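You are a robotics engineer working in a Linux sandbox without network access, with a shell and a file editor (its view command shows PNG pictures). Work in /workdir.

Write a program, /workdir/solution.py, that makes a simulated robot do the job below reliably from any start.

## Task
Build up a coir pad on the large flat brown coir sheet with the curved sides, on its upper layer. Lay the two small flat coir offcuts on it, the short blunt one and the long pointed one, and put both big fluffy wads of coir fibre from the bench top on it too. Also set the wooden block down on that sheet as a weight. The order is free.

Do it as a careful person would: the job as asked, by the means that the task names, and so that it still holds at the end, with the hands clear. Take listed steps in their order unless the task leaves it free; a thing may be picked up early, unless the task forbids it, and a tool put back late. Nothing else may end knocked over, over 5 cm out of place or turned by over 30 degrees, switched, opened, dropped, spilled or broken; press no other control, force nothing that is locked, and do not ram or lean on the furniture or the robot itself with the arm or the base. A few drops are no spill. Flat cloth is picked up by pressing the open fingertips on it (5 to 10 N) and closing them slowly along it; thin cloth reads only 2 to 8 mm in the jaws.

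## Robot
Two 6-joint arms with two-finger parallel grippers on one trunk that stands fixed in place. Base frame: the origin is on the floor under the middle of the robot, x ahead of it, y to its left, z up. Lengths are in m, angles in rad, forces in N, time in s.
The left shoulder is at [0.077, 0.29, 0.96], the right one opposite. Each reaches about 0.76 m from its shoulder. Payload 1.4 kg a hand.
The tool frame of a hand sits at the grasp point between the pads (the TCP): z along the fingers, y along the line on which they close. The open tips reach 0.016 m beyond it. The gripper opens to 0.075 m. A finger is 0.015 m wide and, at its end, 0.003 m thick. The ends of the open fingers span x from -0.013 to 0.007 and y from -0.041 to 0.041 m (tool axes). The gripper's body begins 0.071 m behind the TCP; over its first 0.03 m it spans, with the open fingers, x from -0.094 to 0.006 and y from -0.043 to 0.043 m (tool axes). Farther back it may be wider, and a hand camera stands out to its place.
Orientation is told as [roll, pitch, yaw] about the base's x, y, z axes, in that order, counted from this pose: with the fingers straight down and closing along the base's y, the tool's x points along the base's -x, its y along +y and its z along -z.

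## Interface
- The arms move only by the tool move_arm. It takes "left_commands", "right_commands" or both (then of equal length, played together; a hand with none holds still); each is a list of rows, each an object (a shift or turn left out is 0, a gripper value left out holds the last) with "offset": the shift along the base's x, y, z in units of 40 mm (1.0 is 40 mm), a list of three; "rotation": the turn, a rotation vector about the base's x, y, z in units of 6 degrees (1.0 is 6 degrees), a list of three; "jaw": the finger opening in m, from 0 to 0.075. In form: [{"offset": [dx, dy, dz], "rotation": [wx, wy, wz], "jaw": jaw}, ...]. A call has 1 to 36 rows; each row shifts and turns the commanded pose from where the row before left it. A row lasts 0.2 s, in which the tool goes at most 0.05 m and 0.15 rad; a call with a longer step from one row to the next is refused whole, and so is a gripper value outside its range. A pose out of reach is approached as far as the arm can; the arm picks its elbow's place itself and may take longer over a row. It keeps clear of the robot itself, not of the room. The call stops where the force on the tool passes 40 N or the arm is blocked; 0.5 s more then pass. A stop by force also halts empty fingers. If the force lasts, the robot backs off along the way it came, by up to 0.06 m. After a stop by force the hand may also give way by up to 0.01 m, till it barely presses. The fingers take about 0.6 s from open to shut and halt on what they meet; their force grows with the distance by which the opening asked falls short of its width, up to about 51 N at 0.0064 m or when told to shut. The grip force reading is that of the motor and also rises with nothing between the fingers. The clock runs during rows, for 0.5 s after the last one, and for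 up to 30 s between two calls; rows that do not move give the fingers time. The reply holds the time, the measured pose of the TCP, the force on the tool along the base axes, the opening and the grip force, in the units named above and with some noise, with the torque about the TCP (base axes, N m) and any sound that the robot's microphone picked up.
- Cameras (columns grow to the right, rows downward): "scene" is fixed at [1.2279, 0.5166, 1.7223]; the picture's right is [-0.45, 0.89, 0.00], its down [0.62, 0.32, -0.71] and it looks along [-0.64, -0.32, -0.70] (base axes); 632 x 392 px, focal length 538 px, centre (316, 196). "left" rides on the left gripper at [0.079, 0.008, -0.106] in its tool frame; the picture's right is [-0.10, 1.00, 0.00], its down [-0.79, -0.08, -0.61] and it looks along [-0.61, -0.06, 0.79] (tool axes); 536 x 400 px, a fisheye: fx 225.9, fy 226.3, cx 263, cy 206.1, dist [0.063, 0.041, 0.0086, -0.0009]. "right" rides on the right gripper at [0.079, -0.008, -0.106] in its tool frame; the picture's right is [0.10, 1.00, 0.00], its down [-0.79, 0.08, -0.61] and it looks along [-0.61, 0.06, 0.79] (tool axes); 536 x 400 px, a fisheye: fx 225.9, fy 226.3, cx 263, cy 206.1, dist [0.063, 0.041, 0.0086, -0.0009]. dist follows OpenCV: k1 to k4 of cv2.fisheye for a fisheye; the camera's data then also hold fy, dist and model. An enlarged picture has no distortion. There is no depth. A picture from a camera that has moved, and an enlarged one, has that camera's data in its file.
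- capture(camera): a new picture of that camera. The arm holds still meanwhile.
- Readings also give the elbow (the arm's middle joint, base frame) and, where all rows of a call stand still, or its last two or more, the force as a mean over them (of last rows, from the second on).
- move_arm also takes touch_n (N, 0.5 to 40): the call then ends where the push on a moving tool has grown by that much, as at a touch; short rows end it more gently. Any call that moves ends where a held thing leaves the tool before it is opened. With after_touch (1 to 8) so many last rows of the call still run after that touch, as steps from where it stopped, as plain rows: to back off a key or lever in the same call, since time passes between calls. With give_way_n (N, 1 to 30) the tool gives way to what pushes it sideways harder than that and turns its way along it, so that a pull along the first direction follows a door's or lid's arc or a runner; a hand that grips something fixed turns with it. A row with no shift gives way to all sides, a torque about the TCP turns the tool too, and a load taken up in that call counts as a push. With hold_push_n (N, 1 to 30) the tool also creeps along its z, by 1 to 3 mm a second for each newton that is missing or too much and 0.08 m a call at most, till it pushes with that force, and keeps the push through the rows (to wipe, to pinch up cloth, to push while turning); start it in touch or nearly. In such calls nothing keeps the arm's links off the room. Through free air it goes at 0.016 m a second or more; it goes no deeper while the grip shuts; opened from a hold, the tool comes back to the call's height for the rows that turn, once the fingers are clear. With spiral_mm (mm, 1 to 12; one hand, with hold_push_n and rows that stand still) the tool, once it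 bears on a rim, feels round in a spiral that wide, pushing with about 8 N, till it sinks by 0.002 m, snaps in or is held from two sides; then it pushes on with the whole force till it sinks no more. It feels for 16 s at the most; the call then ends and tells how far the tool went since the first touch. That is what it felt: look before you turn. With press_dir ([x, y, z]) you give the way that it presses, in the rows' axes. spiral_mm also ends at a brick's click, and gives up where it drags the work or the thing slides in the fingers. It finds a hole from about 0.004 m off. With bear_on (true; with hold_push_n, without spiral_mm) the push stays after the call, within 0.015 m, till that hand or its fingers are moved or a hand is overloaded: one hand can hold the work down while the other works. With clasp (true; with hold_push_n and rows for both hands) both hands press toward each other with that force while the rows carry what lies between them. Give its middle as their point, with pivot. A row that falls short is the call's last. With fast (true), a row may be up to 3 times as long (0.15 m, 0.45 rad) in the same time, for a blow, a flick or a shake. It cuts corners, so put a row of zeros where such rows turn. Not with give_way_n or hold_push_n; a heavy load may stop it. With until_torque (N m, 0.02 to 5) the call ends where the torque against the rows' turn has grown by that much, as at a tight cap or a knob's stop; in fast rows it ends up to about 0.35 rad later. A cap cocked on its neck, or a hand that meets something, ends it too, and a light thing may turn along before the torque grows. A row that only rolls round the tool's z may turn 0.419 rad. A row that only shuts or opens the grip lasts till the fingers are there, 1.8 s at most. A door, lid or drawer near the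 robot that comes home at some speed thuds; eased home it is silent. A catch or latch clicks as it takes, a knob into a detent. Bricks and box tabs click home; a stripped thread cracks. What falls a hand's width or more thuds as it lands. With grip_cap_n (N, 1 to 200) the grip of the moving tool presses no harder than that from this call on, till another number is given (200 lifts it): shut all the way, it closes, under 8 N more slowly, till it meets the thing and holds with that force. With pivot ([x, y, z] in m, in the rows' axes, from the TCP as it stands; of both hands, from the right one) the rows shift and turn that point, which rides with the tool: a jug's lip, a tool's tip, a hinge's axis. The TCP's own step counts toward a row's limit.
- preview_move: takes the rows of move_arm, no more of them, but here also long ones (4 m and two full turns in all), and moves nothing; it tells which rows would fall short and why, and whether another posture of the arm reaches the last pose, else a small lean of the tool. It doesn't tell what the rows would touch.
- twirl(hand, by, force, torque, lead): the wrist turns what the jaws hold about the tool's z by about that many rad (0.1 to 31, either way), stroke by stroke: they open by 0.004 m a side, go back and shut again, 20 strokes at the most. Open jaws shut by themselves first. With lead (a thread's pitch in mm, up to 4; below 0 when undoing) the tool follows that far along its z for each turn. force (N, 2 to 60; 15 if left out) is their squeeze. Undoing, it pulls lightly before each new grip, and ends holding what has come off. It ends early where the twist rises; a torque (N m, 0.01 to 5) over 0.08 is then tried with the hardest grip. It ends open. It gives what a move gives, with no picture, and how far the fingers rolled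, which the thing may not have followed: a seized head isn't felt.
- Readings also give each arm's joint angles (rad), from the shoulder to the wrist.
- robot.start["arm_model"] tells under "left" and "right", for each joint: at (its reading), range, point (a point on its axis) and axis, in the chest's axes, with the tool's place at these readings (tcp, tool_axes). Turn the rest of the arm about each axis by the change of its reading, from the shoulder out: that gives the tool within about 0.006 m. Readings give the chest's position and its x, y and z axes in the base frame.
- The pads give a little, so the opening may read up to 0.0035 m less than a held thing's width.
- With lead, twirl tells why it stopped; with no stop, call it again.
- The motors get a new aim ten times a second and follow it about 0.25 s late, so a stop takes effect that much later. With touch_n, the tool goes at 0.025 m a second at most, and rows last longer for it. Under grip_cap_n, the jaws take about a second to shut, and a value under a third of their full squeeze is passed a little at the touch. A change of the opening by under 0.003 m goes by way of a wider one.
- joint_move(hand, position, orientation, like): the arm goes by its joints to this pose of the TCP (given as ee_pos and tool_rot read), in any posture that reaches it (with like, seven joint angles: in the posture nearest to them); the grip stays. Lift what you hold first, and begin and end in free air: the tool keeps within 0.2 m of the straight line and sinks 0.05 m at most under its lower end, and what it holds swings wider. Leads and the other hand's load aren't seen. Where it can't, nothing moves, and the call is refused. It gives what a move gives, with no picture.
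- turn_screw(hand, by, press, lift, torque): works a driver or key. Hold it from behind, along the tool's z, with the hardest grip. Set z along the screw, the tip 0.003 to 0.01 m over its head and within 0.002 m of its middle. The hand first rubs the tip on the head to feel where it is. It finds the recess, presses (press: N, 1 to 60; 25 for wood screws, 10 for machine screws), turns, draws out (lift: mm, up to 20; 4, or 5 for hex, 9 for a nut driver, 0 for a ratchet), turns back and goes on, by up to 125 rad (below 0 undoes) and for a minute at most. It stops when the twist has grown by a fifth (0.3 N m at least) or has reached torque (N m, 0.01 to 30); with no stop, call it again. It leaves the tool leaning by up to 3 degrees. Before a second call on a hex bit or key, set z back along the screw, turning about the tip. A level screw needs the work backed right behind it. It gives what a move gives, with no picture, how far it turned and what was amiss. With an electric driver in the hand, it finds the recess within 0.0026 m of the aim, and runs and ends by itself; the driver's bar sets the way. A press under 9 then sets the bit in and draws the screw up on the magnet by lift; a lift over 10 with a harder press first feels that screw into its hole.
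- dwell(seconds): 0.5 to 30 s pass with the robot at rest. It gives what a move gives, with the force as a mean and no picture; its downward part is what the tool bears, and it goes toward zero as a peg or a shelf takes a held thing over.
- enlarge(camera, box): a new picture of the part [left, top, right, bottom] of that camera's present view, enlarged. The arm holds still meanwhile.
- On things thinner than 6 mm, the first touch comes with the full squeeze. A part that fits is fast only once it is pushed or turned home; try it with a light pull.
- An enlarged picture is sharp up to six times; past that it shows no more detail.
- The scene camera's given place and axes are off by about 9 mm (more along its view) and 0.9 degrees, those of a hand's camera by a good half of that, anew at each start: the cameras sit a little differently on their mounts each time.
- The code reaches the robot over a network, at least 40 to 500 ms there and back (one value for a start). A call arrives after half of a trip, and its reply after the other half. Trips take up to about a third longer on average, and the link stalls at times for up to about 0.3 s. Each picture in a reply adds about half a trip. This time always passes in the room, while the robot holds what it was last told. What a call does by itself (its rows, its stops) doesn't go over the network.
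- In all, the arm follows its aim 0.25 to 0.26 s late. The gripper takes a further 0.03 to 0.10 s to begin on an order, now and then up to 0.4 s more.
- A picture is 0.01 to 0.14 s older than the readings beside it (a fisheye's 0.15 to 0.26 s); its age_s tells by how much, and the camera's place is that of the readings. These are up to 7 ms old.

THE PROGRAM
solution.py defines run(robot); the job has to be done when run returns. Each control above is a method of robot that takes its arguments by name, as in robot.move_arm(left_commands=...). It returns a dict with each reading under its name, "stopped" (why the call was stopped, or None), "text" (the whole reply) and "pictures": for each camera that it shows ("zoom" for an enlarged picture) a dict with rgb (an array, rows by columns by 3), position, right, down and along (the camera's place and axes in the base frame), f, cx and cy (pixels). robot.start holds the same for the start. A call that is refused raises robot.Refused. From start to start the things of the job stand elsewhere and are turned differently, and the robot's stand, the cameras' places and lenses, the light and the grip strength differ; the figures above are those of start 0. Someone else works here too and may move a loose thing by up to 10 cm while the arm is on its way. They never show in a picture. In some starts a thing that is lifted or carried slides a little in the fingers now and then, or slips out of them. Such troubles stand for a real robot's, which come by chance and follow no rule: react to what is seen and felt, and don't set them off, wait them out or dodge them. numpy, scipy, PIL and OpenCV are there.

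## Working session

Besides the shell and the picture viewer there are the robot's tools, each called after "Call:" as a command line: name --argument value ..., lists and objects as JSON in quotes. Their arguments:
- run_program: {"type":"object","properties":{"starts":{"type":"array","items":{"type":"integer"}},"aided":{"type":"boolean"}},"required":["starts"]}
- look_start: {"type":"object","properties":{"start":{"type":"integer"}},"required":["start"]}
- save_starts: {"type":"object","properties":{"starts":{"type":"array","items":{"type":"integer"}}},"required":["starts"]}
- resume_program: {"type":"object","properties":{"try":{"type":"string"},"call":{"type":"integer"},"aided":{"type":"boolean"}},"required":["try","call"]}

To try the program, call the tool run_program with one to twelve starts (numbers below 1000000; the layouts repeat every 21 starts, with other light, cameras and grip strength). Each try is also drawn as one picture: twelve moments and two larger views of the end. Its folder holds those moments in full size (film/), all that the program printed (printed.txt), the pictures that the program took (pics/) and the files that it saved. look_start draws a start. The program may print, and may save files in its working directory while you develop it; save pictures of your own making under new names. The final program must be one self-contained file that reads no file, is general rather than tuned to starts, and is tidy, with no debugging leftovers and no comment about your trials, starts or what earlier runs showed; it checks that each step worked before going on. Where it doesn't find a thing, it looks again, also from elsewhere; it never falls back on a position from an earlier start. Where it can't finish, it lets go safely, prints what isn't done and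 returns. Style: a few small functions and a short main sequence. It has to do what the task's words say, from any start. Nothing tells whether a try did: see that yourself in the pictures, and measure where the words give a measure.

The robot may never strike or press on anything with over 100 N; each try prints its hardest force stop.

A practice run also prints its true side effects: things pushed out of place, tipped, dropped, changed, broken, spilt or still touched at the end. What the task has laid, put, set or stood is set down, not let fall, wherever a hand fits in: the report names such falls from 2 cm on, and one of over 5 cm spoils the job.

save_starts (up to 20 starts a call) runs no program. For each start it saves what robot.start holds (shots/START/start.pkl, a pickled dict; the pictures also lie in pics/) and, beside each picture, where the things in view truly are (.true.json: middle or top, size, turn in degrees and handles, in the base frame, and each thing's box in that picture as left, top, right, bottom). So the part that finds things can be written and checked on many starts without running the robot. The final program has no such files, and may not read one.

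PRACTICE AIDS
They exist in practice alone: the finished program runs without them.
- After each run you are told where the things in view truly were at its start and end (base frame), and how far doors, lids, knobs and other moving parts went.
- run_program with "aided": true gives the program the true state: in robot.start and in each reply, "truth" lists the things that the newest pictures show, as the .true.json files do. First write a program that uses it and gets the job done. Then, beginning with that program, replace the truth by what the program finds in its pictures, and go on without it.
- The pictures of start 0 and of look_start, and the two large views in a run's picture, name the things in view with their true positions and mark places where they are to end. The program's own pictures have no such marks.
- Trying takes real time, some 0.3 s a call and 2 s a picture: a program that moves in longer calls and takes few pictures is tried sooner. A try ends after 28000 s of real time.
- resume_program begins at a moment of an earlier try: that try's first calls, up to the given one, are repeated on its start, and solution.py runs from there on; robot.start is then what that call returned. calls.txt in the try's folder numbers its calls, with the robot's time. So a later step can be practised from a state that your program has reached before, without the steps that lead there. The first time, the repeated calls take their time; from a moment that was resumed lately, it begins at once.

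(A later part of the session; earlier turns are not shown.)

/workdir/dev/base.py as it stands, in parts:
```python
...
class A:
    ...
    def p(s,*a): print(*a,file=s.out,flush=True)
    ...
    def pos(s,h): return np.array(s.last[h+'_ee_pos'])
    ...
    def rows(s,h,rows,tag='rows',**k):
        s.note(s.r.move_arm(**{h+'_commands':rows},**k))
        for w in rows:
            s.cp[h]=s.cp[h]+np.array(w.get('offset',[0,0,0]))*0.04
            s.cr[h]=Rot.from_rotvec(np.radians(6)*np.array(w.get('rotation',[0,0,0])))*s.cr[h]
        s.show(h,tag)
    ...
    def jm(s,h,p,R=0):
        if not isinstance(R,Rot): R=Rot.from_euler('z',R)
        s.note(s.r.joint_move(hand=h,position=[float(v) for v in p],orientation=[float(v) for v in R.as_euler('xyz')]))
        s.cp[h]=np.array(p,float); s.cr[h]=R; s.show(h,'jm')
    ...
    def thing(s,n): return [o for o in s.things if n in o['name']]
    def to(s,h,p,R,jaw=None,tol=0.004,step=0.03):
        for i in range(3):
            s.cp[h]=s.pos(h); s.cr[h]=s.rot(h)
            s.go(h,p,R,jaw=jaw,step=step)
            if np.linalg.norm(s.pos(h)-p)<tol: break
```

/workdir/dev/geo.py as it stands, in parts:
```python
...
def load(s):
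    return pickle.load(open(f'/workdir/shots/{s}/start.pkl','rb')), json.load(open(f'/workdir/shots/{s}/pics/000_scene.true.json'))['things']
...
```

```bash
cd /workdir; cat dev/base.py > solution.py; cat >> solution.py <<'E'
def mm(v): return ','.join('%d'%round(x*1000) for x in v)
def desc(o,c): return (mm(np.array(o['centre'])-c),mm(np.array([q[2] for q in o['corners']])-o['centre'][2]))
B=np.array([0.06,0.3])
def pose(p,lean,spin=0):
    az=np.arctan2(p[1]-B[1],p[0]-B[0])
    return Rot.from_euler('z',az)*Rot.from_euler('y',-lean,degrees=True)*Rot.from_euler('z',spin,degrees=True)
def wad(a,home,i,lean,spin,push,gap,n,zo):
    h='left'
    o=a.thing('wad')[i]; c=np.array(o['centre']); c[2]=0.75; d=home[i]
    R=pose(c,lean,spin)
    a.to(h,c+[0,0,0.12],R,tol=1,jaw=gap)
    a.to(h,c+[-0.005,0,0.055],R)
    a.rows(h,[{}]*18,'press',hold_push_n=push,press_dir=[0,0,-1])
    p1=a.pos(h); F=a.last[h+'_wrist_force'][2]; t1=a.last['time_s']
    a.rows(h,[{'jaw':float(j)} for j in np.linspace(gap,0,n+1)[1:]],'close',hold_push_n=push,press_dir=[0,0,-1])
    g1=(a.last[h+'_finger_gap'],a.last[h+'_grasp_force']); t2=a.last['time_s']
    a.rows(h,[{'jaw':0}],'shut',grip_cap_n=45)
    g2=(a.last[h+'_finger_gap'],a.last[h+'_grasp_force'])
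    a.to(h,c+[0,0,0.13],R,tol=0.02)
    s=f"{i} {lean} {spin} {push} {gap} {n} at {mm(p1-c)} {F} t{t2-t1:.1f} {g1} {g2} {a.last[h+'_finger_gap']} held {desc(a.thing('wad')[i],a.pos(h))}"
    a.to(h,d+[0,0,zo],R)
    s+=f" | z{zo} "+desc(a.thing('wad')[i],d)[0]
    for js in ([0.008,0.016,0.025],[0.035,0.05],[0.06,0.075]):
        a.rows(h,[{'jaw':j} for j in js],'open',grip_cap_n=200); s+=' '+desc(a.thing('wad')[i],d)[0]
    a.to(h,d+[0,0,0.13],R,tol=1); print(s,'after',desc(a.thing('wad')[i],d)[0],file=open('res.txt','a'))
    return a.thing('wad')[i]['centre'][2]<0.8
def run(robot):
    a=A(robot)
    a.jm('right',[0.3,-0.35,0.97])
    home=[np.r_[o['centre'][:2],0.75] for o in a.thing('wad')]
    for args in [(20,0,8,0.075,8,0.06),(20,0,10,0.075,8,0.05),(30,0,8,0.068,8,0.04),(10,20,8,0.075,16,0.06),(35,-20,10,0.075,16,0.05)]:
        for i in (0,1):
            if not wad(a,home,i,*args): return
    wad(a,home,1,15,80,9,0.075,8,0.05)
    wad(a,home,1,30,-80,9,0.075,8,0.05)
E
```

```text
(no output)
```

Call:
run_program --starts '[2,14]' --aided true

```text
start 2: the program ran to its end; ended at 322 s after 173 calls; force stops 0; side effects: fibre wad on the floor; picture: runs/011_start2/film.png
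truly, at the start (base frame, m): narrow coir offcut middle [0.38, -0.25, 0.751], its own corners [[0.338, -0.245, 0.751], [0.35, -0.277, 0.751], [0.418, -0.253, 0.751], [0.414, -0.226, 0.751]], 100% lying open; pale coir ply middle [0.415, -0.029, 0.752], its own corners [[0.246, 0.035, 0.752], [0.249, -0.064, 0.752], [0.582, -0.126, 0.752], [0.587, 0.057, 0.752]], 100% lying open; pointed coir offcut middle [0.267, -0.182, 0.751], its own corners [[0.189, -0.184, 0.751], [0.189, -0.19, 0.751], [0.347, -0.183, 0.751], [0.342, -0.154, 0.751]], 100% lying open; coir wad middle [0.383, 0.163, 0.77]; coir wad middle [0.551, 0.182, 0.763]; wooden pressing block middle [0.453, 0.349, 0.77], turned 103.0 degrees; long coir sheet middle [0.425, -0.029, 0.751], its own corners [[0.226, 0.036, 0.751], [0.228, -0.064, 0.751], [0.622, -0.126, 0.751], [0.629, 0.054, 0.751]], 100% lying open
truly, at the end (base frame, m): narrow coir offcut middle [0.38, -0.25, 0.751], its own corners [[0.338, -0.245, 0.751], [0.35, -0.277, 0.751], [0.418, -0.253, 0.751], [0.414, -0.226, 0.751]], 100% lying open; pale coir ply middle [0.415, -0.029, 0.752], its own corners [[0.246, 0.035, 0.752], [0.249, -0.064, 0.752], [0.582, -0.126, 0.752], [0.587, 0.057, 0.752]], 100% lying open; pointed coir offcut middle [0.267, -0.182, 0.751], its own corners [[0.189, -0.184, 0.751], [0.189, -0.19, 0.751], [0.347, -0.183, 0.751], [0.342, -0.154, 0.751]], 100% lying open; coir wad middle [0.206, 0.191, 0.037]; coir wad middle [0.52, 0.152, 0.763]; wooden pressing block middle [0.453, 0.349, 0.77], turned 103.0 degrees; long coir sheet middle [0.425, -0.029, 0.751], its own corners [[0.226, 0.036, 0.751], [0.228, -0.064, 0.751], [0.622, -0.126, 0.751], [0.629, 0.054, 0.751]], 100% lying open; plywood glue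 board middle [0.52, 0.585, 0.754], turned -90.0 degrees; sponge middle [0.809, -0.145, 0.766]; latex dish middle [0.7, 0.565, 0.775], turned -90.0 degrees
truly, parts that move: stapler arm turns from 0 (shut) to 5 (open) degrees: -0 at the start, -0 to -0 on the way, -0 at the end

start 14: the program ran to its end; ended at 348 s after 168 calls; force stops 0; side effects: none; picture: runs/011_start14/film.png
truly, at the start (base frame, m): narrow coir offcut middle [0.38, -0.25, 0.751], its own corners [[0.338, -0.246, 0.751], [0.35, -0.277, 0.751], [0.418, -0.253, 0.751], [0.414, -0.226, 0.751]], 100% lying open; pale coir ply middle [0.415, -0.029, 0.752], its own corners [[0.246, 0.035, 0.752], [0.249, -0.064, 0.752], [0.582, -0.126, 0.752], [0.587, 0.057, 0.752]], 100% lying open; pointed coir offcut middle [0.267, -0.182, 0.751], its own corners [[0.189, -0.184, 0.751], [0.189, -0.19, 0.751], [0.347, -0.183, 0.751], [0.342, -0.154, 0.751]], 100% lying open; coir wad middle [0.383, 0.163, 0.77]; coir wad middle [0.551, 0.182, 0.763]; wooden pressing block middle [0.44, 0.368, 0.77], turned 14.0 degrees; long coir sheet middle [0.425, -0.029, 0.751], its own corners [[0.226, 0.036, 0.751], [0.228, -0.064, 0.751], [0.622, -0.126, 0.751], [0.629, 0.054, 0.751]], 100% lying open; stapler arm middle [0.345, 0.598, 0.788], turned to -0.0 degrees (shut 0.0, open 5.0); sponge middle [0.7, -0.086, 0.766]; black stapler middle [0.345, 0.6, 0.77], turned -82.0 degrees
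truly, at the end (base frame, m): narrow coir offcut middle [0.38, -0.25, 0.751], its own corners [[0.338, -0.246, 0.751], [0.35, -0.277, 0.751], [0.418, -0.253, 0.751], [0.414, -0.226, 0.751]], 100% lying open; pale coir ply middle [0.415, -0.029, 0.752], its own corners [[0.246, 0.035, 0.752], [0.249, -0.064, 0.752], [0.582, -0.126, 0.752], [0.587, 0.057, 0.752]], 100% lying open; pointed coir offcut middle [0.267, -0.182, 0.751], its own corners [[0.189, -0.184, 0.751], [0.189, -0.19, 0.751], [0.347, -0.183, 0.751], [0.342, -0.154, 0.751]], 100% lying open; coir wad middle [0.377, 0.164, 0.77]; coir wad middle [0.652, 0.127, 0.763]; wooden pressing block middle [0.44, 0.368, 0.77], turned 14.0 degrees; long coir sheet middle [0.425, -0.029, 0.751], its own corners [[0.226, 0.036, 0.751], [0.228, -0.064, 0.751], [0.622, -0.126, 0.751], [0.629, 0.054, 0.751]], 100% lying open; plywood glue board middle [0.52, 0.585, 0.754], turned -90.0 degrees; latex dish middle [0.7, 0.565, 0.775], turned -90.0 degrees
truly, parts that move: stapler arm turns from 0 (shut) to 5 (open) degrees: -0 at the start, -0 to -0 on the way, -0 at the end
```

```bash
cd /workdir; cat runs/011*/res.txt
```

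```text
0 20 0 8 0.075 8 at 5,-4,33 7.6 t7.6 (0.0027, 19.4) (0.0004, 53.1) 0.0005 held ('-19,-2,-29', '-26,21,27,3') | z0.06 -16,-3,35 -22,3,30 -25,-3,31 -28,-10,34 after -46,-1,20
1 20 0 8 0.075 8 at 2,-4,23 6.8 t3.7 (0.0088, 34.3) (0.0077, 41.7) 0.007 held ('-4,1,-16', '11,25,3,-13') | z0.06 -5,1,43 -7,-2,31 -6,-1,13 -6,-1,13 after -6,-1,13
0 20 0 10 0.075 8 at 8,-6,28 10.5 t3.4 (0.0065, 43.6) (0.0058, 39.6) 0.0007 held ('-6,13,-35', '-27,24,16,-10') | z0.05 -8,12,23 -8,17,20 -4,23,22 1,28,27 after -13,22,20
1 20 0 10 0.075 8 at 7,-7,22 8.9 t3.1 (0.0086, 34.8) (0.0077, 42.3) 0.0074 held ('-7,2,-11', '1,36,3,-22') | z0.05 -7,1,38 -10,1,32 -9,0,30 -8,9,13 after -8,9,13
0 30 0 8 0.068 8 at 10,-5,31 8.8 t7.5 (0.0081, 11.2) (0.0016, 43.8) 0.0016 held ('-16,-1,-24', '-31,27,21,-9') | z0.04 -9,-2,25 -16,1,23 -21,-3,23 -25,-14,28 after -35,-3,20
1 30 0 8 0.068 8 at 7,-2,27 8.2 t2.7 (0.0257, 1.7) (0.0007, 52.5) 0.0005 held ('-11,-2,-23', '-10,47,0,-20') | z0.04 -9,-2,16 -14,-5,16 -15,-13,14 -15,-22,15 after -18,-22,13
0 10 20 8 0.075 16 at 2,-3,30 8.1 t6.1 (0.0076, 53.4) (0.0076, 53.0) 0.0007 held ('1,1,-34', '-25,5,22,-3') | z0.06 0,2,29 -1,6,22 -1,13,24 0,21,28 after -4,7,20
1 10 20 8 0.075 16 at -1,-1,30 8.0 t9.1 (0.0007, 0.7) (0.0007, 0.9) 0.0005 held ('-4,-9,-105', '-3,-3,-3,-10') | z0.06 -28,-29,13 -28,-29,13 -28,-29,13 -28,-29,13 after -28,-29,13
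0 35 -20 10 0.075 16 at 0,-4,25 14.6 t3.6 (0.0455, 2.2) (0.0115, 37.1) 0.0104 held ('-3,-1,-9', '-22,8,14,-6') | z0.05 -2,-1,41 2,2,31 3,5,28 1,5,26 after -6,1,20
1 35 -20 10 0.075 16 at 12,-10,32 9.4 t5.0 (0.0212, 3.0) (0.0011, 50.4) 0.0009 held ('-19,5,-19', '-22,60,-3,-30') | z0.05 -18,5,32 -20,7,24 -21,4,13 -23,-4,14 after -24,-5,13
1 15 80 9 0.075 8 at -3,-3,31 8.8 t12.4 (0.0032, 13.2) (0.0005, 51.9) 0.0004 held ('2,6,-25', '-8,32,5,-10') | z0.05 4,3,27 11,1,14 9,3,16 6,5,19 after 10,3,13
1 30 -80 9 0.075 8 at 8,-4,46 10.0 t7.9 (0.0018, 16.9) (0.0002, 52.3) 0.0 held ('22,6,-9', '-70,-35,24,-19') | z0.05 26,9,49 36,5,61 45,1,64 101,-55,13 after 101,-55,13
0 20 0 8 0.075 8 at 7,-5,29 8.7 t8.6 (0.0027, 7.6) (0.0, 42.1) 0.0 held ('-36,9,-102', '-4,-6,-5,-5') | z0.06 -42,9,20 -42,9,20 -42,9,20 -42,9,20 after -42,9,20
1 20 0 8 0.075 8 at 3,-3,23 7.1 t3.4 (0.0065, 30.6) (0.0044, 42.5) 0.0043 held ('2,5,-10', '-1,27,-20,-12') | z0.06 1,6,44 -6,-8,14 -6,-8,13 -6,-8,13 after -6,-8,13
0 20 0 10 0.075 8 at 13,-8,27 10.6 t7.5 (0.0007, 2.1) (0.0007, 2.2) 0.0002 held ('-129,19,-838', '-16,-5,16,-1') | z0.05 -177,28,-713 -177,28,-713 -177,28,-713 -177,28,-713 after -177,28,-713
1 20 0 10 0.075 8 at 5,-5,21 8.9 t2.5 (0.0085, 32.8) (0.007, 41.2) 0.0058 held ('-2,3,-9', '-12,37,-6,-13') | z0.05 -1,3,37 -6,-8,14 -6,-8,13 -6,-8,13 after -6,-8,13
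0 30 0 8 0.068 8 at 37,-3,68 2.8 t2.6 (0.0, 37.1) (0.0, 36.9) 0.0 held ('-15,-1,-805', '-16,-4,16,-1') | z0.04 -177,28,-713 -177,28,-713 -177,28,-713 -177,28,-713 after -177,28,-713
1 30 0 8 0.068 8 at 5,-2,24 7.4 t7.5 (0.0, 25.8) (0.0, 25.5) 0.0 held ('-39,-5,-102', '-3,-3,-3,-10') | z0.04 -51,-12,13 -51,-12,13 -51,-12,13 -51,-14,13 after -53,-13,13
0 10 20 8 0.075 16 at 4,1,128 0.8 t0.9 (0.0699, 0.1) (0.0, 12.3) 0.0 held ('3,-1,-840', '-16,-4,16,-1') | z0.06 -177,28,-713 -177,28,-713 -177,28,-713 -177,28,-713 after -177,28,-713
1 10 20 8 0.075 16 at 0,-1,25 7.0 t8.9 (0.0024, 11.1) (0.0, 42.4) 0.0 held ('-6,-15,-101', '-10,-3,-3,-3') | z0.06 -67,-28,13 -67,-28,13 -67,-28,13 -67,-28,13 after -67,-28,13
0 35 -20 10 0.075 16 at 11,0,102 1.1 t1.1 (0.0707, 0.1) (0.0, 0.0) 0.0 held ('-5,-3,-822', '-16,-4,16,-1') | z0.05 -177,28,-713 -177,28,-713 -177,28,-713 -177,28,-713 after -177,28,-713
1 35 -20 10 0.075 16 at 12,-8,27 11.2 t6.1 (0.0041, 0.4) (0.0, 30.8) 0.0 held ('23,3,-118', '-10,-3,-3,-3') | z0.05 -42,-24,13 -42,-24,13 -42,-24,13 -42,-24,13 after -42,-24,13
1 15 80 9 0.075 8 at 0,-3,35 10.0 t8.6 (0.0, 17.8) (0.0, 17.3) 0.0 held ('5,-4,-117', '-10,-3,-3,-3') | z0.05 -39,-26,13 -39,-26,13 -39,-26,13 -39,-26,13 after -39,-26,13
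1 30 -80 9 0.075 8 at 12,-5,37 9.3 t8.5 (0.0, 0.1) (0.0, 0.1) 0.0 held ('16,-3,-114', '-10,-3,-3,-3') | z0.05 -26,-31,13 -26,-31,13 -26,-31,13 -29,-31,13 after -31,-30,13
```

```bash
cd /workdir; cat >> dev/base.py <<'E'
FLIP=np.diag([-1.,1,-1])
def ik(h,p,R):
    T=R.as_matrix()@FLIP; x,z=T[:,0],T[:,2]
    W=np.array(p)-0.0442*x-0.1664*z-[0.06,0.3 if h=='left' else -0.3,0.96]
    az=np.arctan2(W[1],W[0]); u=np.array([np.cos(az),np.sin(az),0]); n=np.array([-u[1],u[0],0])
    phi=np.arctan2(z@u,-z[2])
    r=W@u-0.02-0.074*np.sin(phi); v=W[2]+0.074*np.cos(phi); d=np.hypot(r,v)
    if d>0.5162: return None
    e=np.arctan2(v,r)
    up=e+np.arccos((0.264**2+d*d-0.2523**2)/(2*0.264*d)); fo=e-np.arccos((0.2523**2+d*d-0.264**2)/(2*0.2523*d))
    q1=np.pi/2-up; q3=1.8111-fo-q1; q4=np.pi-phi-q1-q3
    a5=u*np.cos(phi)+np.array([0,0,np.sin(phi)])
    q6=np.arctan2(np.cross(a5,-x)@-z,a5@-x)
    return np.array([az,q1,q3,q4,np.arcsin(z@n),q6,d])
def ok(h,p,R):
    q=ik(h,p,R); return q is not None and q[6]<0.505 and abs(q[3])<1.5 and abs(q[5])<2.0
def ori(yaw,pitch=0,roll=0): return Rot.from_euler('ZXY',[yaw,roll,-pitch],degrees=True)
def mm(v): return ','.join('%d'%round(x*1000) for x in v)
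WC=[np.array([[.014,.068],[-.021,.066],[-.036,-.047],[.039,-.045]]),np.array([[.072,-.025],[.069,.018],[-.084,.045],[-.008,-.062]])]
def wadyaw(o,i):
    q=np.array(o['corners'])[:,:2]-o['centre'][:2]; q=q[:,0]+1j*q[:,1]; w=WC[i][:,0]+1j*WC[i][:,1]
    return np.degrees(np.angle(max((np.sum(np.roll(q,k)*w.conj()) for k in range(4)),key=abs)))
E
python3 - <<'E'
import sys; sys.path.insert(0,'/workdir/dev')
from base import *
L=pickle.load(open('/workdir/runs/006_start0/caps.pkl','rb'))
for l in L[::6]:
  for h in ('left','right'):
    print(ik(h,l[h+'_ee_pos'],Rot.from_euler('xyz',l[h+'_tool_rot'])),l[h+'_joint angles'])
E
cat dev/base.py > solution.py; cat >> solution.py <<'E'
def desc(o,c): return (mm(np.array(o['centre'])-c),mm(np.array([q[2] for q in o['corners']])-o['centre'][2]))
def rz(a,v): return Rot.from_euler('z',a,degrees=True).apply(np.r_[v,0])
def best(h,p,yaw,pitch):
    az=np.degrees(np.arctan2(p[1]-0.3,p[0]-0.06)); yaw=az+(yaw-az+90)%180-90
    return yaw
def wad(a,home,i,tag,off,cyaw,pitch,push,end):
    h='left'
    o=a.thing('wad')[i]; c=np.array(o['centre'])
    if not 0.74<c[2]<0.8: return
    c[2]=0.75; w=wadyaw(o,i); g=c+rz(w,off); d=home[i]+rz(0,off)
    yaw=best(h,g,cyaw+w/2,pitch)+w/2; R=ori(yaw,pitch); R2=ori(yaw-w,pitch)
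    a.to(h,g+[0,0,0.11],R,tol=1,jaw=0.075)
    a.to(h,g+[-0.006,0,0.06],R)
    a.rows(h,[{}]*20,'press',hold_push_n=push,press_dir=[0,0,-1])
    p1=a.pos(h); F=a.last[h+'_wrist_force'][2]; t1=a.last['time_s']; c1=np.array(a.thing('wad')[i]['centre'])
    a.rows(h,[{'jaw':float(j)} for j in np.linspace(0.075,end,7)[1:]],'close',hold_push_n=push,press_dir=[0,0,-1])
    a.rows(h,[{'jaw':end}]*3,'shut')
    g2=(a.last[h+'_finger_gap'],a.last[h+'_grasp_force'])
    a.to(h,g+[0,0,0.11],R,tol=0.02)
    s=f"{i} {tag} w{w:.0f} p{pitch} {push} {end} at {mm(p1-g)} mv {mm((c1-c)[:2])} F{F} {g2} {a.last[h+'_finger_gap']} {a.last[h+'_grasp_force']} held {desc(a.thing('wad')[i],a.pos(h)-(g-c))}"
    a.to(h,d+[0,0,0.11],R2,tol=1)
    a.to(h,d+[0,0,0.04],R2)
    s+=f" | "+desc(a.thing('wad')[i],home[i])[0]
    a.rows(h,[{'jaw':float(j)} for j in np.linspace(end,0.075,6)[1:]],'open')
    a.to(h,d+[0,0,0.11],R2,tol=1); print(s,'after',desc(a.thing('wad')[i],home[i])[0],file=open('res.txt','a'))
    if a.thing('wad')[i]['centre'][2]>0.8: raise SystemExit
def run(robot):
    a=A(robot)
    a.jm('right',[0.3,-0.35,0.97])
    home=[np.r_[o['centre'][:2],0.75] for o in a.thing('wad')]
    home[0]+=[0.03,0.15,0]; home[1]+=[-0.07,-0.02,0]
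    n2=np.array([0.375,0.927]); l2=np.array([0.927,-0.375])
    for push,end in ((8,0.02),(8,0.01)):
        wad(a,home,0,'C-',[0,-0.035],0,20,push,end)
        wad(a,home,1,'A',[0,0],-22,20,push,end)
        wad(a,home,0,'C+',[0,0.04],0,20,push,end)
        wad(a,home,1,'B-',-0.025*n2,-22,20,push,end)
        wad(a,home,0,'B-',[-0.022,0],90,20,push,end)
        wad(a,home,1,'B+',0.025*n2,-22,20,push,end)
        wad(a,home,0,'B+',[0.022,0],90,20,push,end)
        wad(a,home,1,'D-',-0.045*l2,-22,20,push,end)
        wad(a,home,0,'E',[0,0],0,20,14,end)
        wad(a,home,1,'E',[0,0],-22,20,14,end)
    wad(a,home,0,'D+',[0,0.035],90,20,8,0.02)
    wad(a,home,0,'D-',[0,-0.035],90,20,8,0.02)
E
```

```text
[ 0.1781  0.0636  1.6877  1.3925  0.0054 -0.1731  0.387 ] [-0.178, 0.065, 0.0, 1.688, 1.393, 1.578, -0.173]
[ 0.0154  0.6782  1.3485  1.1162 -0.0025 -1.2824  0.4391] [0.016, 0.677, 0.0, 1.349, 1.115, 1.573, 1.283]
[ 0.1792  0.0648  1.6819  1.3939  0.0059 -0.1722  0.388 ] [-0.18, 0.065, 0.0, 1.682, 1.393, 1.576, -0.173]
[ 0.2103  0.8264  1.2326  1.0637  0.0017 -1.4793  0.4541] [0.211, 0.827, 0.0, 1.232, 1.063, 1.569, 1.48]
[ 0.1801  0.0654  1.6804  1.3949  0.0049 -0.1731  0.3882] [-0.18, 0.065, 0.0, 1.682, 1.395, 1.576, -0.173]
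[ 0.0451  0.4279  1.9446  0.7759  0.0043 -0.0471  0.34  ] [0.045, 0.428, 0.0, 1.944, 0.777, 1.566, 0.045]
[ 0.1803  0.0637  1.6811  1.394   0.0046 -0.1733  0.3881] [-0.18, 0.065, 0.0, 1.681, 1.395, 1.576, -0.175]
[-0.0974  0.581   1.7714  0.7895  0.004   1.6684  0.3723] [-0.098, 0.581, 0.0, 1.772, 0.789, 1.567, -1.667]
```

Call:
run_program --starts '[10,11,15]' --aided true

```text
start 10: the program ran to its end; ended at 548 s after 282 calls; force stops 0; side effects: none; picture: runs/012_start10/film.png
truly, at the start (base frame, m): narrow coir offcut middle [0.38, -0.35, 0.751], its own corners [[0.338, -0.346, 0.751], [0.35, -0.377, 0.751], [0.418, -0.353, 0.751], [0.414, -0.326, 0.751]], 100% lying open; pale coir ply middle [0.415, -0.129, 0.752], its own corners [[0.246, -0.065, 0.752], [0.249, -0.164, 0.752], [0.582, -0.226, 0.752], [0.587, -0.043, 0.752]], 100% lying open; pointed coir offcut middle [0.267, -0.282, 0.751], its own corners [[0.189, -0.284, 0.751], [0.189, -0.29, 0.751], [0.347, -0.283, 0.751], [0.342, -0.254, 0.751]], 100% lying open; coir wad middle [0.383, 0.063, 0.77]; coir wad middle [0.551, 0.082, 0.763]; wooden pressing block middle [0.599, 0.202, 0.77], turned -108.0 degrees; long coir sheet middle [0.425, -0.129, 0.751], its own corners [[0.226, -0.064, 0.751], [0.228, -0.164, 0.751], [0.622, -0.226, 0.751], [0.629, -0.046, 0.751]], 100% lying open; stapler arm middle [0.345, 0.498, 0.788], turned to -0.0 degrees (shut 0.0, open 5.0)
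truly, at the end (base frame, m): narrow coir offcut middle [0.38, -0.35, 0.751], its own corners [[0.338, -0.346, 0.751], [0.35, -0.377, 0.751], [0.418, -0.353, 0.751], [0.414, -0.326, 0.751]], 100% lying open; pale coir ply middle [0.415, -0.129, 0.752], its own corners [[0.246, -0.065, 0.752], [0.249, -0.164, 0.752], [0.582, -0.226, 0.752], [0.587, -0.043, 0.752]], 100% lying open; pointed coir offcut middle [0.267, -0.282, 0.751], its own corners [[0.189, -0.284, 0.751], [0.189, -0.29, 0.751], [0.347, -0.283, 0.751], [0.342, -0.254, 0.751]], 100% lying open; coir wad middle [0.4, 0.218, 0.77]; coir wad middle [0.48, 0.086, 0.763]; wooden pressing block middle [0.599, 0.202, 0.77], turned -108.0 degrees; stapler arm middle [0.345, 0.498, 0.788], turned to -0.0 degrees (shut 0.0, open 5.0); long coir sheet middle [0.425, -0.129, 0.751], its own corners [[0.226, -0.064, 0.751], [0.228, -0.164, 0.751], [0.622, -0.226, 0.751], [0.629, -0.046, 0.751]], 100% lying open; plywood glue board middle [0.52, 0.485, 0.754], turned -90.0 degrees; black stapler middle [0.345, 0.5, 0.77], turned -82.0 degrees; latex dish middle [0.7, 0.465, 0.775], turned -90.0 degrees; wooden stirring stick middle [0.51, 0.585, 0.753], turned 2.0 degrees
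truly, parts that move: stapler arm turns from 0 (shut) to 5 (open) degrees: -0 at the start, -0 to -0 on the way, -0 at the end

start 11: the program ran to its end; ended at 491 s after 276 calls; force stops 0; side effects: none; picture: runs/012_start11/film.png
truly, at the start (base frame, m): narrow coir offcut middle [0.38, -0.3, 0.751], its own corners [[0.338, -0.296, 0.751], [0.35, -0.327, 0.751], [0.418, -0.303, 0.751], [0.414, -0.276, 0.751]], 100% lying open; pale coir ply middle [0.415, -0.079, 0.752], its own corners [[0.246, -0.015, 0.752], [0.249, -0.114, 0.752], [0.582, -0.176, 0.752], [0.587, 0.007, 0.752]], 100% lying open; pointed coir offcut middle [0.267, -0.232, 0.751], its own corners [[0.189, -0.234, 0.751], [0.189, -0.24, 0.751], [0.347, -0.233, 0.751], [0.342, -0.204, 0.751]], 100% lying open; coir wad middle [0.383, 0.113, 0.77]; coir wad middle [0.551, 0.132, 0.763]; wooden pressing block middle [0.563, 0.332, 0.77], turned -6.0 degrees; long coir sheet middle [0.425, -0.079, 0.751], its own corners [[0.226, -0.014, 0.751], [0.228, -0.114, 0.751], [0.622, -0.176, 0.751], [0.629, 0.004, 0.751]], 100% lying open; stapler arm middle [0.345, 0.548, 0.788], turned to -0.0 degrees (shut 0.0, open 5.0); black stapler middle [0.345, 0.55, 0.77], turned -82.0 degrees; plywood glue board middle [0.52, 0.535, 0.754], turned -90.0 degrees
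truly, at the end (base frame, m): narrow coir offcut middle [0.38, -0.3, 0.751], its own corners [[0.338, -0.296, 0.751], [0.35, -0.327, 0.751], [0.418, -0.303, 0.751], [0.414, -0.276, 0.751]], 100% lying open; pale coir ply middle [0.415, -0.079, 0.752], its own corners [[0.246, -0.015, 0.752], [0.249, -0.114, 0.752], [0.582, -0.176, 0.752], [0.587, 0.007, 0.752]], 100% lying open; pointed coir offcut middle [0.267, -0.232, 0.751], its own corners [[0.189, -0.234, 0.751], [0.189, -0.24, 0.751], [0.347, -0.233, 0.751], [0.342, -0.204, 0.751]], 100% lying open; coir wad middle [0.416, 0.267, 0.77]; coir wad middle [0.456, 0.08, 0.763]; wooden pressing block middle [0.575, 0.331, 0.77], turned 1.0 degrees; long coir sheet middle [0.425, -0.079, 0.751], its own corners [[0.226, -0.014, 0.751], [0.228, -0.114, 0.751], [0.622, -0.176, 0.751], [0.629, 0.004, 0.751]], 100% lying open; stapler arm middle [0.345, 0.548, 0.788], turned to -0.0 degrees (shut 0.0, open 5.0); plywood glue board middle [0.52, 0.535, 0.754], turned -90.0 degrees; black stapler middle [0.345, 0.55, 0.77], turned -82.0 degrees; latex dish middle [0.7, 0.515, 0.775], turned -90.0 degrees; wooden stirring stick middle [0.51, 0.635, 0.753], turned 2.0 degrees
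truly, parts that move: stapler arm turns from 0 (shut) to 5 (open) degrees: -0 at the start, -0 to -0 on the way, -0 at the end

start 15: the program ran to its end; ended at 251 s after 134 calls; force stops 0; side effects: fibre wad is still touched; picture: runs/012_start15/film.png
truly, at the start (base frame, m): narrow coir offcut middle [0.38, -0.3, 0.751], its own corners [[0.338, -0.296, 0.751], [0.35, -0.327, 0.751], [0.418, -0.303, 0.751], [0.414, -0.276, 0.751]], 100% lying open; pale coir ply middle [0.415, -0.079, 0.752], its own corners [[0.246, -0.015, 0.752], [0.249, -0.114, 0.752], [0.582, -0.176, 0.752], [0.587, 0.007, 0.752]], 100% lying open; pointed coir offcut middle [0.267, -0.232, 0.751], its own corners [[0.189, -0.234, 0.751], [0.189, -0.24, 0.751], [0.347, -0.233, 0.751], [0.342, -0.204, 0.751]], 100% lying open; coir wad middle [0.383, 0.113, 0.77]; coir wad middle [0.551, 0.132, 0.763]; wooden pressing block middle [0.591, 0.273, 0.77], turned 85.0 degrees; long coir sheet middle [0.425, -0.079, 0.751], its own corners [[0.226, -0.014, 0.751], [0.228, -0.114, 0.751], [0.622, -0.176, 0.751], [0.629, 0.004, 0.751]], 100% lying open; stapler arm middle [0.345, 0.548, 0.788], turned to -0.0 degrees (shut 0.0, open 5.0)
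truly, at the end (base frame, m): narrow coir offcut middle [0.38, -0.3, 0.751], its own corners [[0.338, -0.296, 0.751], [0.35, -0.327, 0.751], [0.418, -0.303, 0.751], [0.414, -0.276, 0.751]], 100% lying open; pale coir ply middle [0.415, -0.079, 0.752], its own corners [[0.246, -0.015, 0.752], [0.249, -0.114, 0.752], [0.582, -0.176, 0.752], [0.587, 0.007, 0.752]], 100% lying open; pointed coir offcut middle [0.267, -0.232, 0.751], its own corners [[0.189, -0.234, 0.751], [0.189, -0.24, 0.751], [0.347, -0.233, 0.751], [0.342, -0.204, 0.751]], 100% lying open; coir wad middle [0.316, 0.197, 0.77]; coir wad middle [0.473, 0.144, 0.802]; wooden pressing block middle [0.591, 0.273, 0.77], turned 85.0 degrees; long coir sheet middle [0.425, -0.079, 0.751], its own corners [[0.226, -0.014, 0.751], [0.228, -0.114, 0.751], [0.622, -0.176, 0.751], [0.629, 0.004, 0.751]], 100% lying open; sponge middle [0.728, -0.195, 0.766]; plywood glue board middle [0.52, 0.535, 0.754], turned -90.0 degrees; stapler arm middle [0.345, 0.548, 0.788], turned to -0.0 degrees (shut 0.0, open 5.0)
truly, parts that move: stapler arm turns from 0 (shut) to 5 (open) degrees: -0 at the start, -0 to -0 on the way, -0 at the end
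```

```bash
cd /workdir; cat runs/012*/res.txt | sort -s -k1,2
```

```text
0 B+ w8 p20 8 0.02 at -17,-1,20 mv -10,-2 F8.1 (0.0209, 9.0) 0.0206 8.1 held ('17,0,-7', '-1,14,-13,-21') | 19,-2,37 after 41,6,37
0 B+ w17 p20 8 0.01 at -13,-3,22 mv -9,-4 F7.7 (0.0113, 23.7) 0.0113 23.1 held ('15,3,-10', '-1,10,-10,-15') | 18,-2,33 after 36,-1,20
0 B+ w-13 p20 8 0.02 at -16,3,20 mv -11,3 F8.6 (0.0214, 7.8) 0.0213 6.9 held ('16,-6,-7', '-4,-10,0,17') | 20,-2,35 after 62,-15,28
0 B+ w-9 p20 8 0.01 at -16,1,26 mv -9,1 F7.7 (0.0114, 17.9) 0.0122 17.0 held ('18,0,-19', '2,-17,-10,3') | 23,2,25 after 20,7,20
0 B+ w-13 p20 8 0.02 at -19,2,20 mv -11,1 F8.7 (0.0213, 9.8) 0.0207 7.3 held ('20,-3,-5', '1,-7,-7,9') | 22,1,37 after 17,3,46
0 B- w5 p20 8 0.02 at 11,-6,30 mv 12,-3 F7.1 (0.02, 5.1) 0.0206 3.3 held ('-21,-2,-29', '-17,-7,16,6') | -18,-1,23 after -39,0,20
0 B- w7 p20 8 0.01 at 11,-5,30 mv 12,-2 F7.4 (0.0113, 12.0) 0.0113 11.3 held ('-19,0,-29', '-13,-8,13,5') | -18,0,22 after -34,-5,20
0 B- w14 p20 8 0.02 at 15,-1,25 mv 17,0 F6.1 (0.0206, 5.0) 0.0206 4.9 held ('-17,0,-12', '3,4,24,12') | -14,4,32 after -46,9,20
0 B- w-10 p20 8 0.01 at 13,-4,23 mv 13,-4 F5.3 (0.0124, 19.0) 0.0121 17.4 held ('-14,3,-10', '-7,17,7,-16') | -12,0,32 after -42,4,20
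0 B- w7 p20 8 0.02 at 13,-1,30 mv 14,-1 F7.4 (0.0204, 5.2) 0.0202 4.7 held ('-18,-1,-25', '-13,-12,15,12') | -17,-3,26 after -49,-2,20
0 C+ w30 p20 8 0.02 at 4,-6,33 mv 4,-3 F7.7 (0.0206, 5.1) 0.0203 4.9 held ('-11,17,-41', '-30,17,18,-21') | 3,14,21 after -5,4,20
0 C+ w8 p20 8 0.01 at 5,-2,31 mv 6,-2 F8.0 (0.0119, 12.7) 0.0119 13.5 held ('-1,10,-28', '-14,-10,5,5') | 7,13,21 after 3,3,20
0 C+ w-13 p20 8 0.02 at 4,-7,31 mv 5,-5 F7.8 (0.0201, 3.7) 0.0201 3.4 held ('2,12,-37', '6,22,-5,-19') | 4,14,21 after -2,6,20
0 C+ w-10 p20 8 0.01 at 5,-2,31 mv 5,-2 F7.7 (0.0111, 12.7) 0.0119 10.5 held ('6,10,-29', '-12,-4,2,-8') | -3,-4,19 after -12,-39,20
0 C+ w-4 p20 8 0.02 at 4,-3,34 mv 4,-2 F9.2 (0.0231, 3.3) 0.0199 3.6 held ('1,12,-39', '-26,0,12,-4') | 6,13,20 after -4,0,20
0 C- w-0 p20 8 0.02 at -1,-2,35 mv 2,-1 F8.5 (0.0203, 5.4) 0.0194 0.0 held ('-7,-1,-56', '24,-22,-42,20') | -20,-87,20 after -26,-110,20
0 C- w9 p20 8 0.01 at 1,0,32 mv 2,1 F7.8 (0.0119, 11.3) 0.0107 4.2 held ('-6,-9,-41', '1,-28,-13,24') | 4,-2,20 after -7,19,20
0 C- w-0 p20 8 0.02 at 4,-3,28 mv 4,-1 F7.6 (0.0238, 2.1) 0.0197 0.0 held ('-2,-22,-72', '-12,-13,5,2') | -41,-174,20 after -41,-174,20
0 C- w-10 p20 8 0.01 at 6,2,27 mv 6,1 F6.9 (0.0116, 13.4) 0.0112 12.0 held ('-3,-16,-29', '-25,-22,9,11') | 16,-9,22 after 7,12,20
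0 C- w-0 p20 8 0.02 at 1,-3,32 mv 3,0 F9.6 (0.0206, 5.9) 0.0201 3.3 held ('-6,-6,-40', '-32,-28,29,15') | -4,-6,20 after -28,-1,46
0 D+ w1 p20 8 0.02 at 2,1,16 mv 9,-4 F9.5 (0.0215, 10.0) 0.0206 6.2 held ('7,-7,11', '-12,-14,10,9') | 7,-5,54 after -20,2,20
0 D+ w-36 p20 8 0.02 at -3,1,15 mv 3,-12 F10.7 (0.0204, 4.2) 0.0204 4.0 held ('1,-13,16', '-23,-15,2,6') | 8,-10,55 after -8,-5,20
0 D- w0 p20 8 0.02 at -2,-2,18 mv -2,7 F9.8 (0.0232, 3.0) 0.0197 3.0 held ('-2,14,-2', '-17,-21,-9,13') | 1,15,41 after -13,5,20
0 D- w8 p20 8 0.02 at -6,-1,17 mv 1,5 F10.3 (0.0236, 2.3) 0.0202 3.3 held ('7,9,2', '-6,-10,2,4') | 12,10,45 after 3,4,20
0 E w29 p20 14 0.02 at 9,1,29 mv 11,0 F14.4 (0.0203, 1.4) 0.02 0.1 held ('16,-7,-74', '-6,-5,0,-4') | 19,7,18 after 6,16,20
0 E w-3 p20 14 0.01 at 16,-2,30 mv 11,-1 F14.4 (0.0099, 0.0) 0.0099 0.1 held ('-24,2,-75', '-5,-3,-6,-5') | 2,5,17 after -14,30,20
0 E w-22 p20 14 0.02 at 20,-3,27 mv 13,-3 F12.9 (0.0196, 1.2) 0.0192 0.1 held ('-55,21,-88', '-2,-6,-4,-5') | -2,33,18 after -8,57,20
0 E w-9 p20 14 0.01 at 27,-1,27 mv 19,-2 F12.3 (0.01, 0.9) 0.0099 0.0 held ('-91,37,-87', '-3,-6,-5,-5') | -74,46,20 after -74,46,20
0 E w13 p20 14 0.02 at 18,-4,30 mv 9,1 F13.2 (0.0219, 10.1) 0.0201 0.0 held ('-33,16,-82', '-3,-3,-8,-6') | -92,-57,21 after -97,-66,21
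1 A w0 p20 8 0.02 at -1,-7,25 mv -1,-7 F6.9 (0.0203, 4.7) 0.0203 3.4 held ('-2,2,-15', '-1,22,22,-8') | 3,3,32 after 5,13,29
1 A w-3 p20 8 0.01 at -1,-9,24 mv 0,-7 F8.7 (0.0116, 14.8) 0.0113 13.9 held ('-1,0,-16', '-5,27,27,-7') | 3,0,28 after 2,16,13
1 A w0 p20 8 0.02 at 1,-6,24 mv 2,-4 F7.7 (0.0207, 5.1) 0.0201 0.1 held ('-3,12,-80', '-2,-3,-2,3') | 63,31,13 after 67,36,13
1 A w-10 p20 8 0.01 at 1,-9,24 mv 1,-5 F7.9 (0.0116, 7.7) 0.0105 2.2 held ('-7,-5,-32', '17,9,-18,-17') | -5,-13,16 after -17,-32,13
1 A w0 p20 8 0.02 at 0,-5,28 mv 1,-4 F7.4 (0.0206, 4.6) 0.0202 3.5 held ('0,1,-26', '-6,16,16,-21') | -1,-2,22 after -11,-22,13
1 B+ w11 p20 8 0.02 at 1,-6,26 mv 3,-3 F7.4 (0.0206, 2.5) 0.02 0.7 held ('-2,24,-43', '5,22,22,-7') | -2,40,30 after -23,56,50
1 B+ w20 p20 8 0.01 at 1,-6,26 mv 4,-3 F7.1 (0.0096, 6.2) 0.0099 6.8 held ('-3,17,-23', '12,15,-20,-13') | 7,20,21 after -7,0,13
1 B+ w-9 p20 8 0.02 at 0,-5,25 mv 3,-4 F8.6 (0.0199, 1.7) 0.0196 0.1 held ('-10,27,-97', '-3,-3,-3,3') | -6,36,13 after -11,18,13
1 B+ w-2 p20 8 0.01 at 0,-6,25 mv 3,-4 F7.9 (0.0099, 5.1) 0.0099 5.0 held ('5,13,-26', '15,-13,-35,4') | 8,14,22 after -8,-7,13
1 B+ w8 p20 8 0.02 at 2,-6,29 mv 3,-4 F9.2 (0.019, 2.9) 0.0194 0.0 held ('3,56,-95', '-5,7,0,-1') | 1,67,15 after 2,81,16
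1 B- w1 p20 8 0.02 at 3,-2,27 mv 5,0 F8.1 (0.0238, 1.6) 0.02 2.1 held ('-10,2,-33', '-34,31,38,-17') | -4,1,15 after -7,15,13
1 B- w6 p20 8 0.01 at 3,-2,27 mv 4,1 F8.0 (0.0116, 8.6) 0.011 5.8 held ('-5,2,-35', '-14,-7,18,2') | -7,12,15 after -5,36,13
1 B- w-5 p20 8 0.02 at 5,-2,23 mv 7,2 F6.2 (0.0201, 3.7) 0.0201 3.0 held ('-3,-6,-25', '-3,-22,16,14') | 1,-5,22 after 3,8,13
1 B- w-7 p20 8 0.01 at 7,-2,21 mv 7,2 F8.1 (0.0112, 10.7) 0.0111 10.0 held ('-6,-6,-23', '-23,11,40,0') | -3,-9,25 after -2,5,14
1 B- w-8 p20 8 0.02 at 2,-1,26 mv 5,1 F8.5 (0.0204, 3.7) 0.0202 3.0 held ('-4,0,-33', '-34,27,39,-13') | 0,-3,16 after -3,9,13
1 D- w33 p20 8 0.02 at -5,-1,24 mv 2,0 F8.8 (0.0206, 4.9) 0.02 0.9 held ('6,-12,-52', '-29,-32,50,-9') | 12,-18,14 after 13,-18,13
1 D- w-5 p20 8 0.01 at -4,-3,20 mv -2,-3 F10.1 (0.0119, 15.7) 0.0113 11.8 held ('-4,-10,-6', '27,-3,-3,4') | -2,-9,35 after 6,8,13
1 D- w-27 p20 8 0.02 at -4,-2,20 mv 0,-1 F9.3 (0.0206, 5.4) 0.0196 0.0 held ('-3,5,-53', '-31,48,-12,-31') | -33,32,19 after -30,55,20
1 D- w-9 p20 8 0.01 at -3,-2,19 mv -1,-2 F9.8 (0.0124, 13.9) 0.0117 10.6 held ('-5,-8,-25', '-7,18,-14,-22') | -3,-10,19 after 4,-6,13
1 D- w14 p20 8 0.02 at -1,-7,26 mv -17,-7 F8.3 (0.0206, 4.4) 0.0197 0.1 held ('-28,25,-65', '-2,29,-18,-32') | -41,119,13 after -41,119,13
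1 E w-15 p20 14 0.02 at 3,-16,21 mv 2,-12 F14.2 (0.0197, 7.6) 0.0203 4.4 held ('-5,6,-16', '-1,42,-5,-29') | -3,5,31 after -3,17,13
1 E w7 p20 14 0.01 at 9,-18,22 mv 5,-15 F13.2 (0.0122, 17.7) 0.0119 15.5 held ('-6,5,-4', '-16,31,31,-11') | -6,7,37 after -1,24,13
1 E w-25 p20 14 0.02 at 6,-10,22 mv 1,-7 F13.6 (0.0206, 3.4) 0.0202 1.4 held ('-12,-3,-32', '13,-13,-26,-4') | -10,-10,17 after -23,-28,13
1 E w-0 p20 14 0.01 at 10,-14,21 mv 7,-11 F13.7 (0.0121, 14.3) 0.01 2.5 held ('-8,-6,-33', '20,1,-26,-13') | -10,-11,16 after -25,-32,13
1 E w52 p20 14 0.02 at 18,-15,21 mv 16,-26 F14.0 (0.0199, 3.5) 0.0199 3.2 held ('-8,-3,11', '-1,-2,16,16') | -5,9,50 after -8,32,52
```

```bash
cd /workdir; cat dev/base.py > solution.py; cat >> solution.py <<'E'
def desc(o,c): return mm(np.array(o['centre'])-c)
def rz(a,v): return Rot.from_euler('z',a,degrees=True).apply(np.r_[v,0])
def wad(a,home,i,tag,off,yaw,pitch,roll,gap,end,zo):
    h='left'; push=8
    o=a.thing('wad')[i]; c=np.array(o['centre'])
    if not 0.74<c[2]<0.8: return
    c[2]=0.75; w=wadyaw(o,i); g=c+rz(yaw+w,[0,off]); d=home[i]+rz(yaw,[0,off]); roll=-roll*np.sign(off)
    R=ori(yaw+w,pitch,roll); R2=ori(yaw,pitch,roll)
    a.to(h,g+[0,0,0.11],R,tol=1,jaw=gap)
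    tip=R.apply([0,0,-0.016])*[1,1,0]
    a.to(h,g-tip+[0,0,0.06],R)
    a.rows(h,[{}]*20,'press',hold_push_n=push,press_dir=[0,0,-1])
    p1=a.pos(h)+tip; F=a.last[h+'_wrist_force'][2]; t1=a.last['time_s']; c1=np.array(a.thing('wad')[i]['centre'])
    a.rows(h,[{'jaw':float(j)} for j in np.linspace(gap,0.01,7)[1:]],'close',hold_push_n=push,press_dir=[0,0,-1])
    if end>1: a.rows(h,[{'jaw':0}]*3,'shut',grip_cap_n=end)
    else: a.rows(h,[{'jaw':end}]*3,'shut')
    g2=(a.last[h+'_finger_gap'],a.last[h+'_grasp_force'])
    a.to(h,g+[0,0,0.11],R,tol=0.02)
    a.to(h,d+[0,0,0.11],R2,tol=1)
    s=f"{i} {tag} o{off} w{w:.0f} p{pitch} r{roll:.0f} {gap} {end} at {mm(p1-g)} {g2} {a.last[h+'_finger_gap']} {a.last[h+'_grasp_force']} held {desc(a.thing('wad')[i],a.pos(h)+R2.apply([0,0,-0.016])*[1,1,0]-(d-home[i]))}"
    a.to(h,d-R2.apply([0,0,-0.016])*[1,1,0]+[0,0,zo],R2)
    s+=f" |{zo} "+desc(a.thing('wad')[i],home[i])
    a.rows(h,[{'jaw':float(j)} for j in np.linspace(0.01,0.075,9)[1:]],'open',grip_cap_n=200)
    s+=" "+desc(a.thing('wad')[i],home[i])
    a.to(h,a.pos(h)+[0,0,0.08],R2,tol=1); a.rows(h,[{}]*3); print(s,'after',desc(a.thing('wad')[i],home[i]),file=open('res.txt','a'))
    if a.thing('wad')[i]['centre'][2]>0.8: raise SystemExit
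def run(robot):
    a=A(robot)
    a.jm('right',[0.3,-0.35,0.97])
    home=[np.r_[o['centre'][:2],0.75] for o in a.thing('wad')]
    home[0]+=[0.03,0.15,0]; home[1]+=[-0.07,-0.02,0]
    for pitch,roll,gap,end,zo in ((20,12,0.075,0.01,0.04),(35,15,0.075,18,0.04),(20,22,0.075,18,0.03)):
        wad(a,home,0,'C+',0.045,0,pitch,roll,gap,end,zo)
        wad(a,home,1,'B-',-0.028,-22,pitch,roll,gap,end,zo)
        wad(a,home,0,'C-',-0.04,0,pitch,roll,gap,end,zo)
        wad(a,home,1,'B+',0.028,-22,pitch,roll,gap,end,zo)
        wad(a,home,0,'B-',-0.032,-90,pitch,roll,gap,end,zo)
        wad(a,home,1,'C-',0.06,68,pitch-20,roll,gap,end,zo)
E
```

```text
(no output)
```

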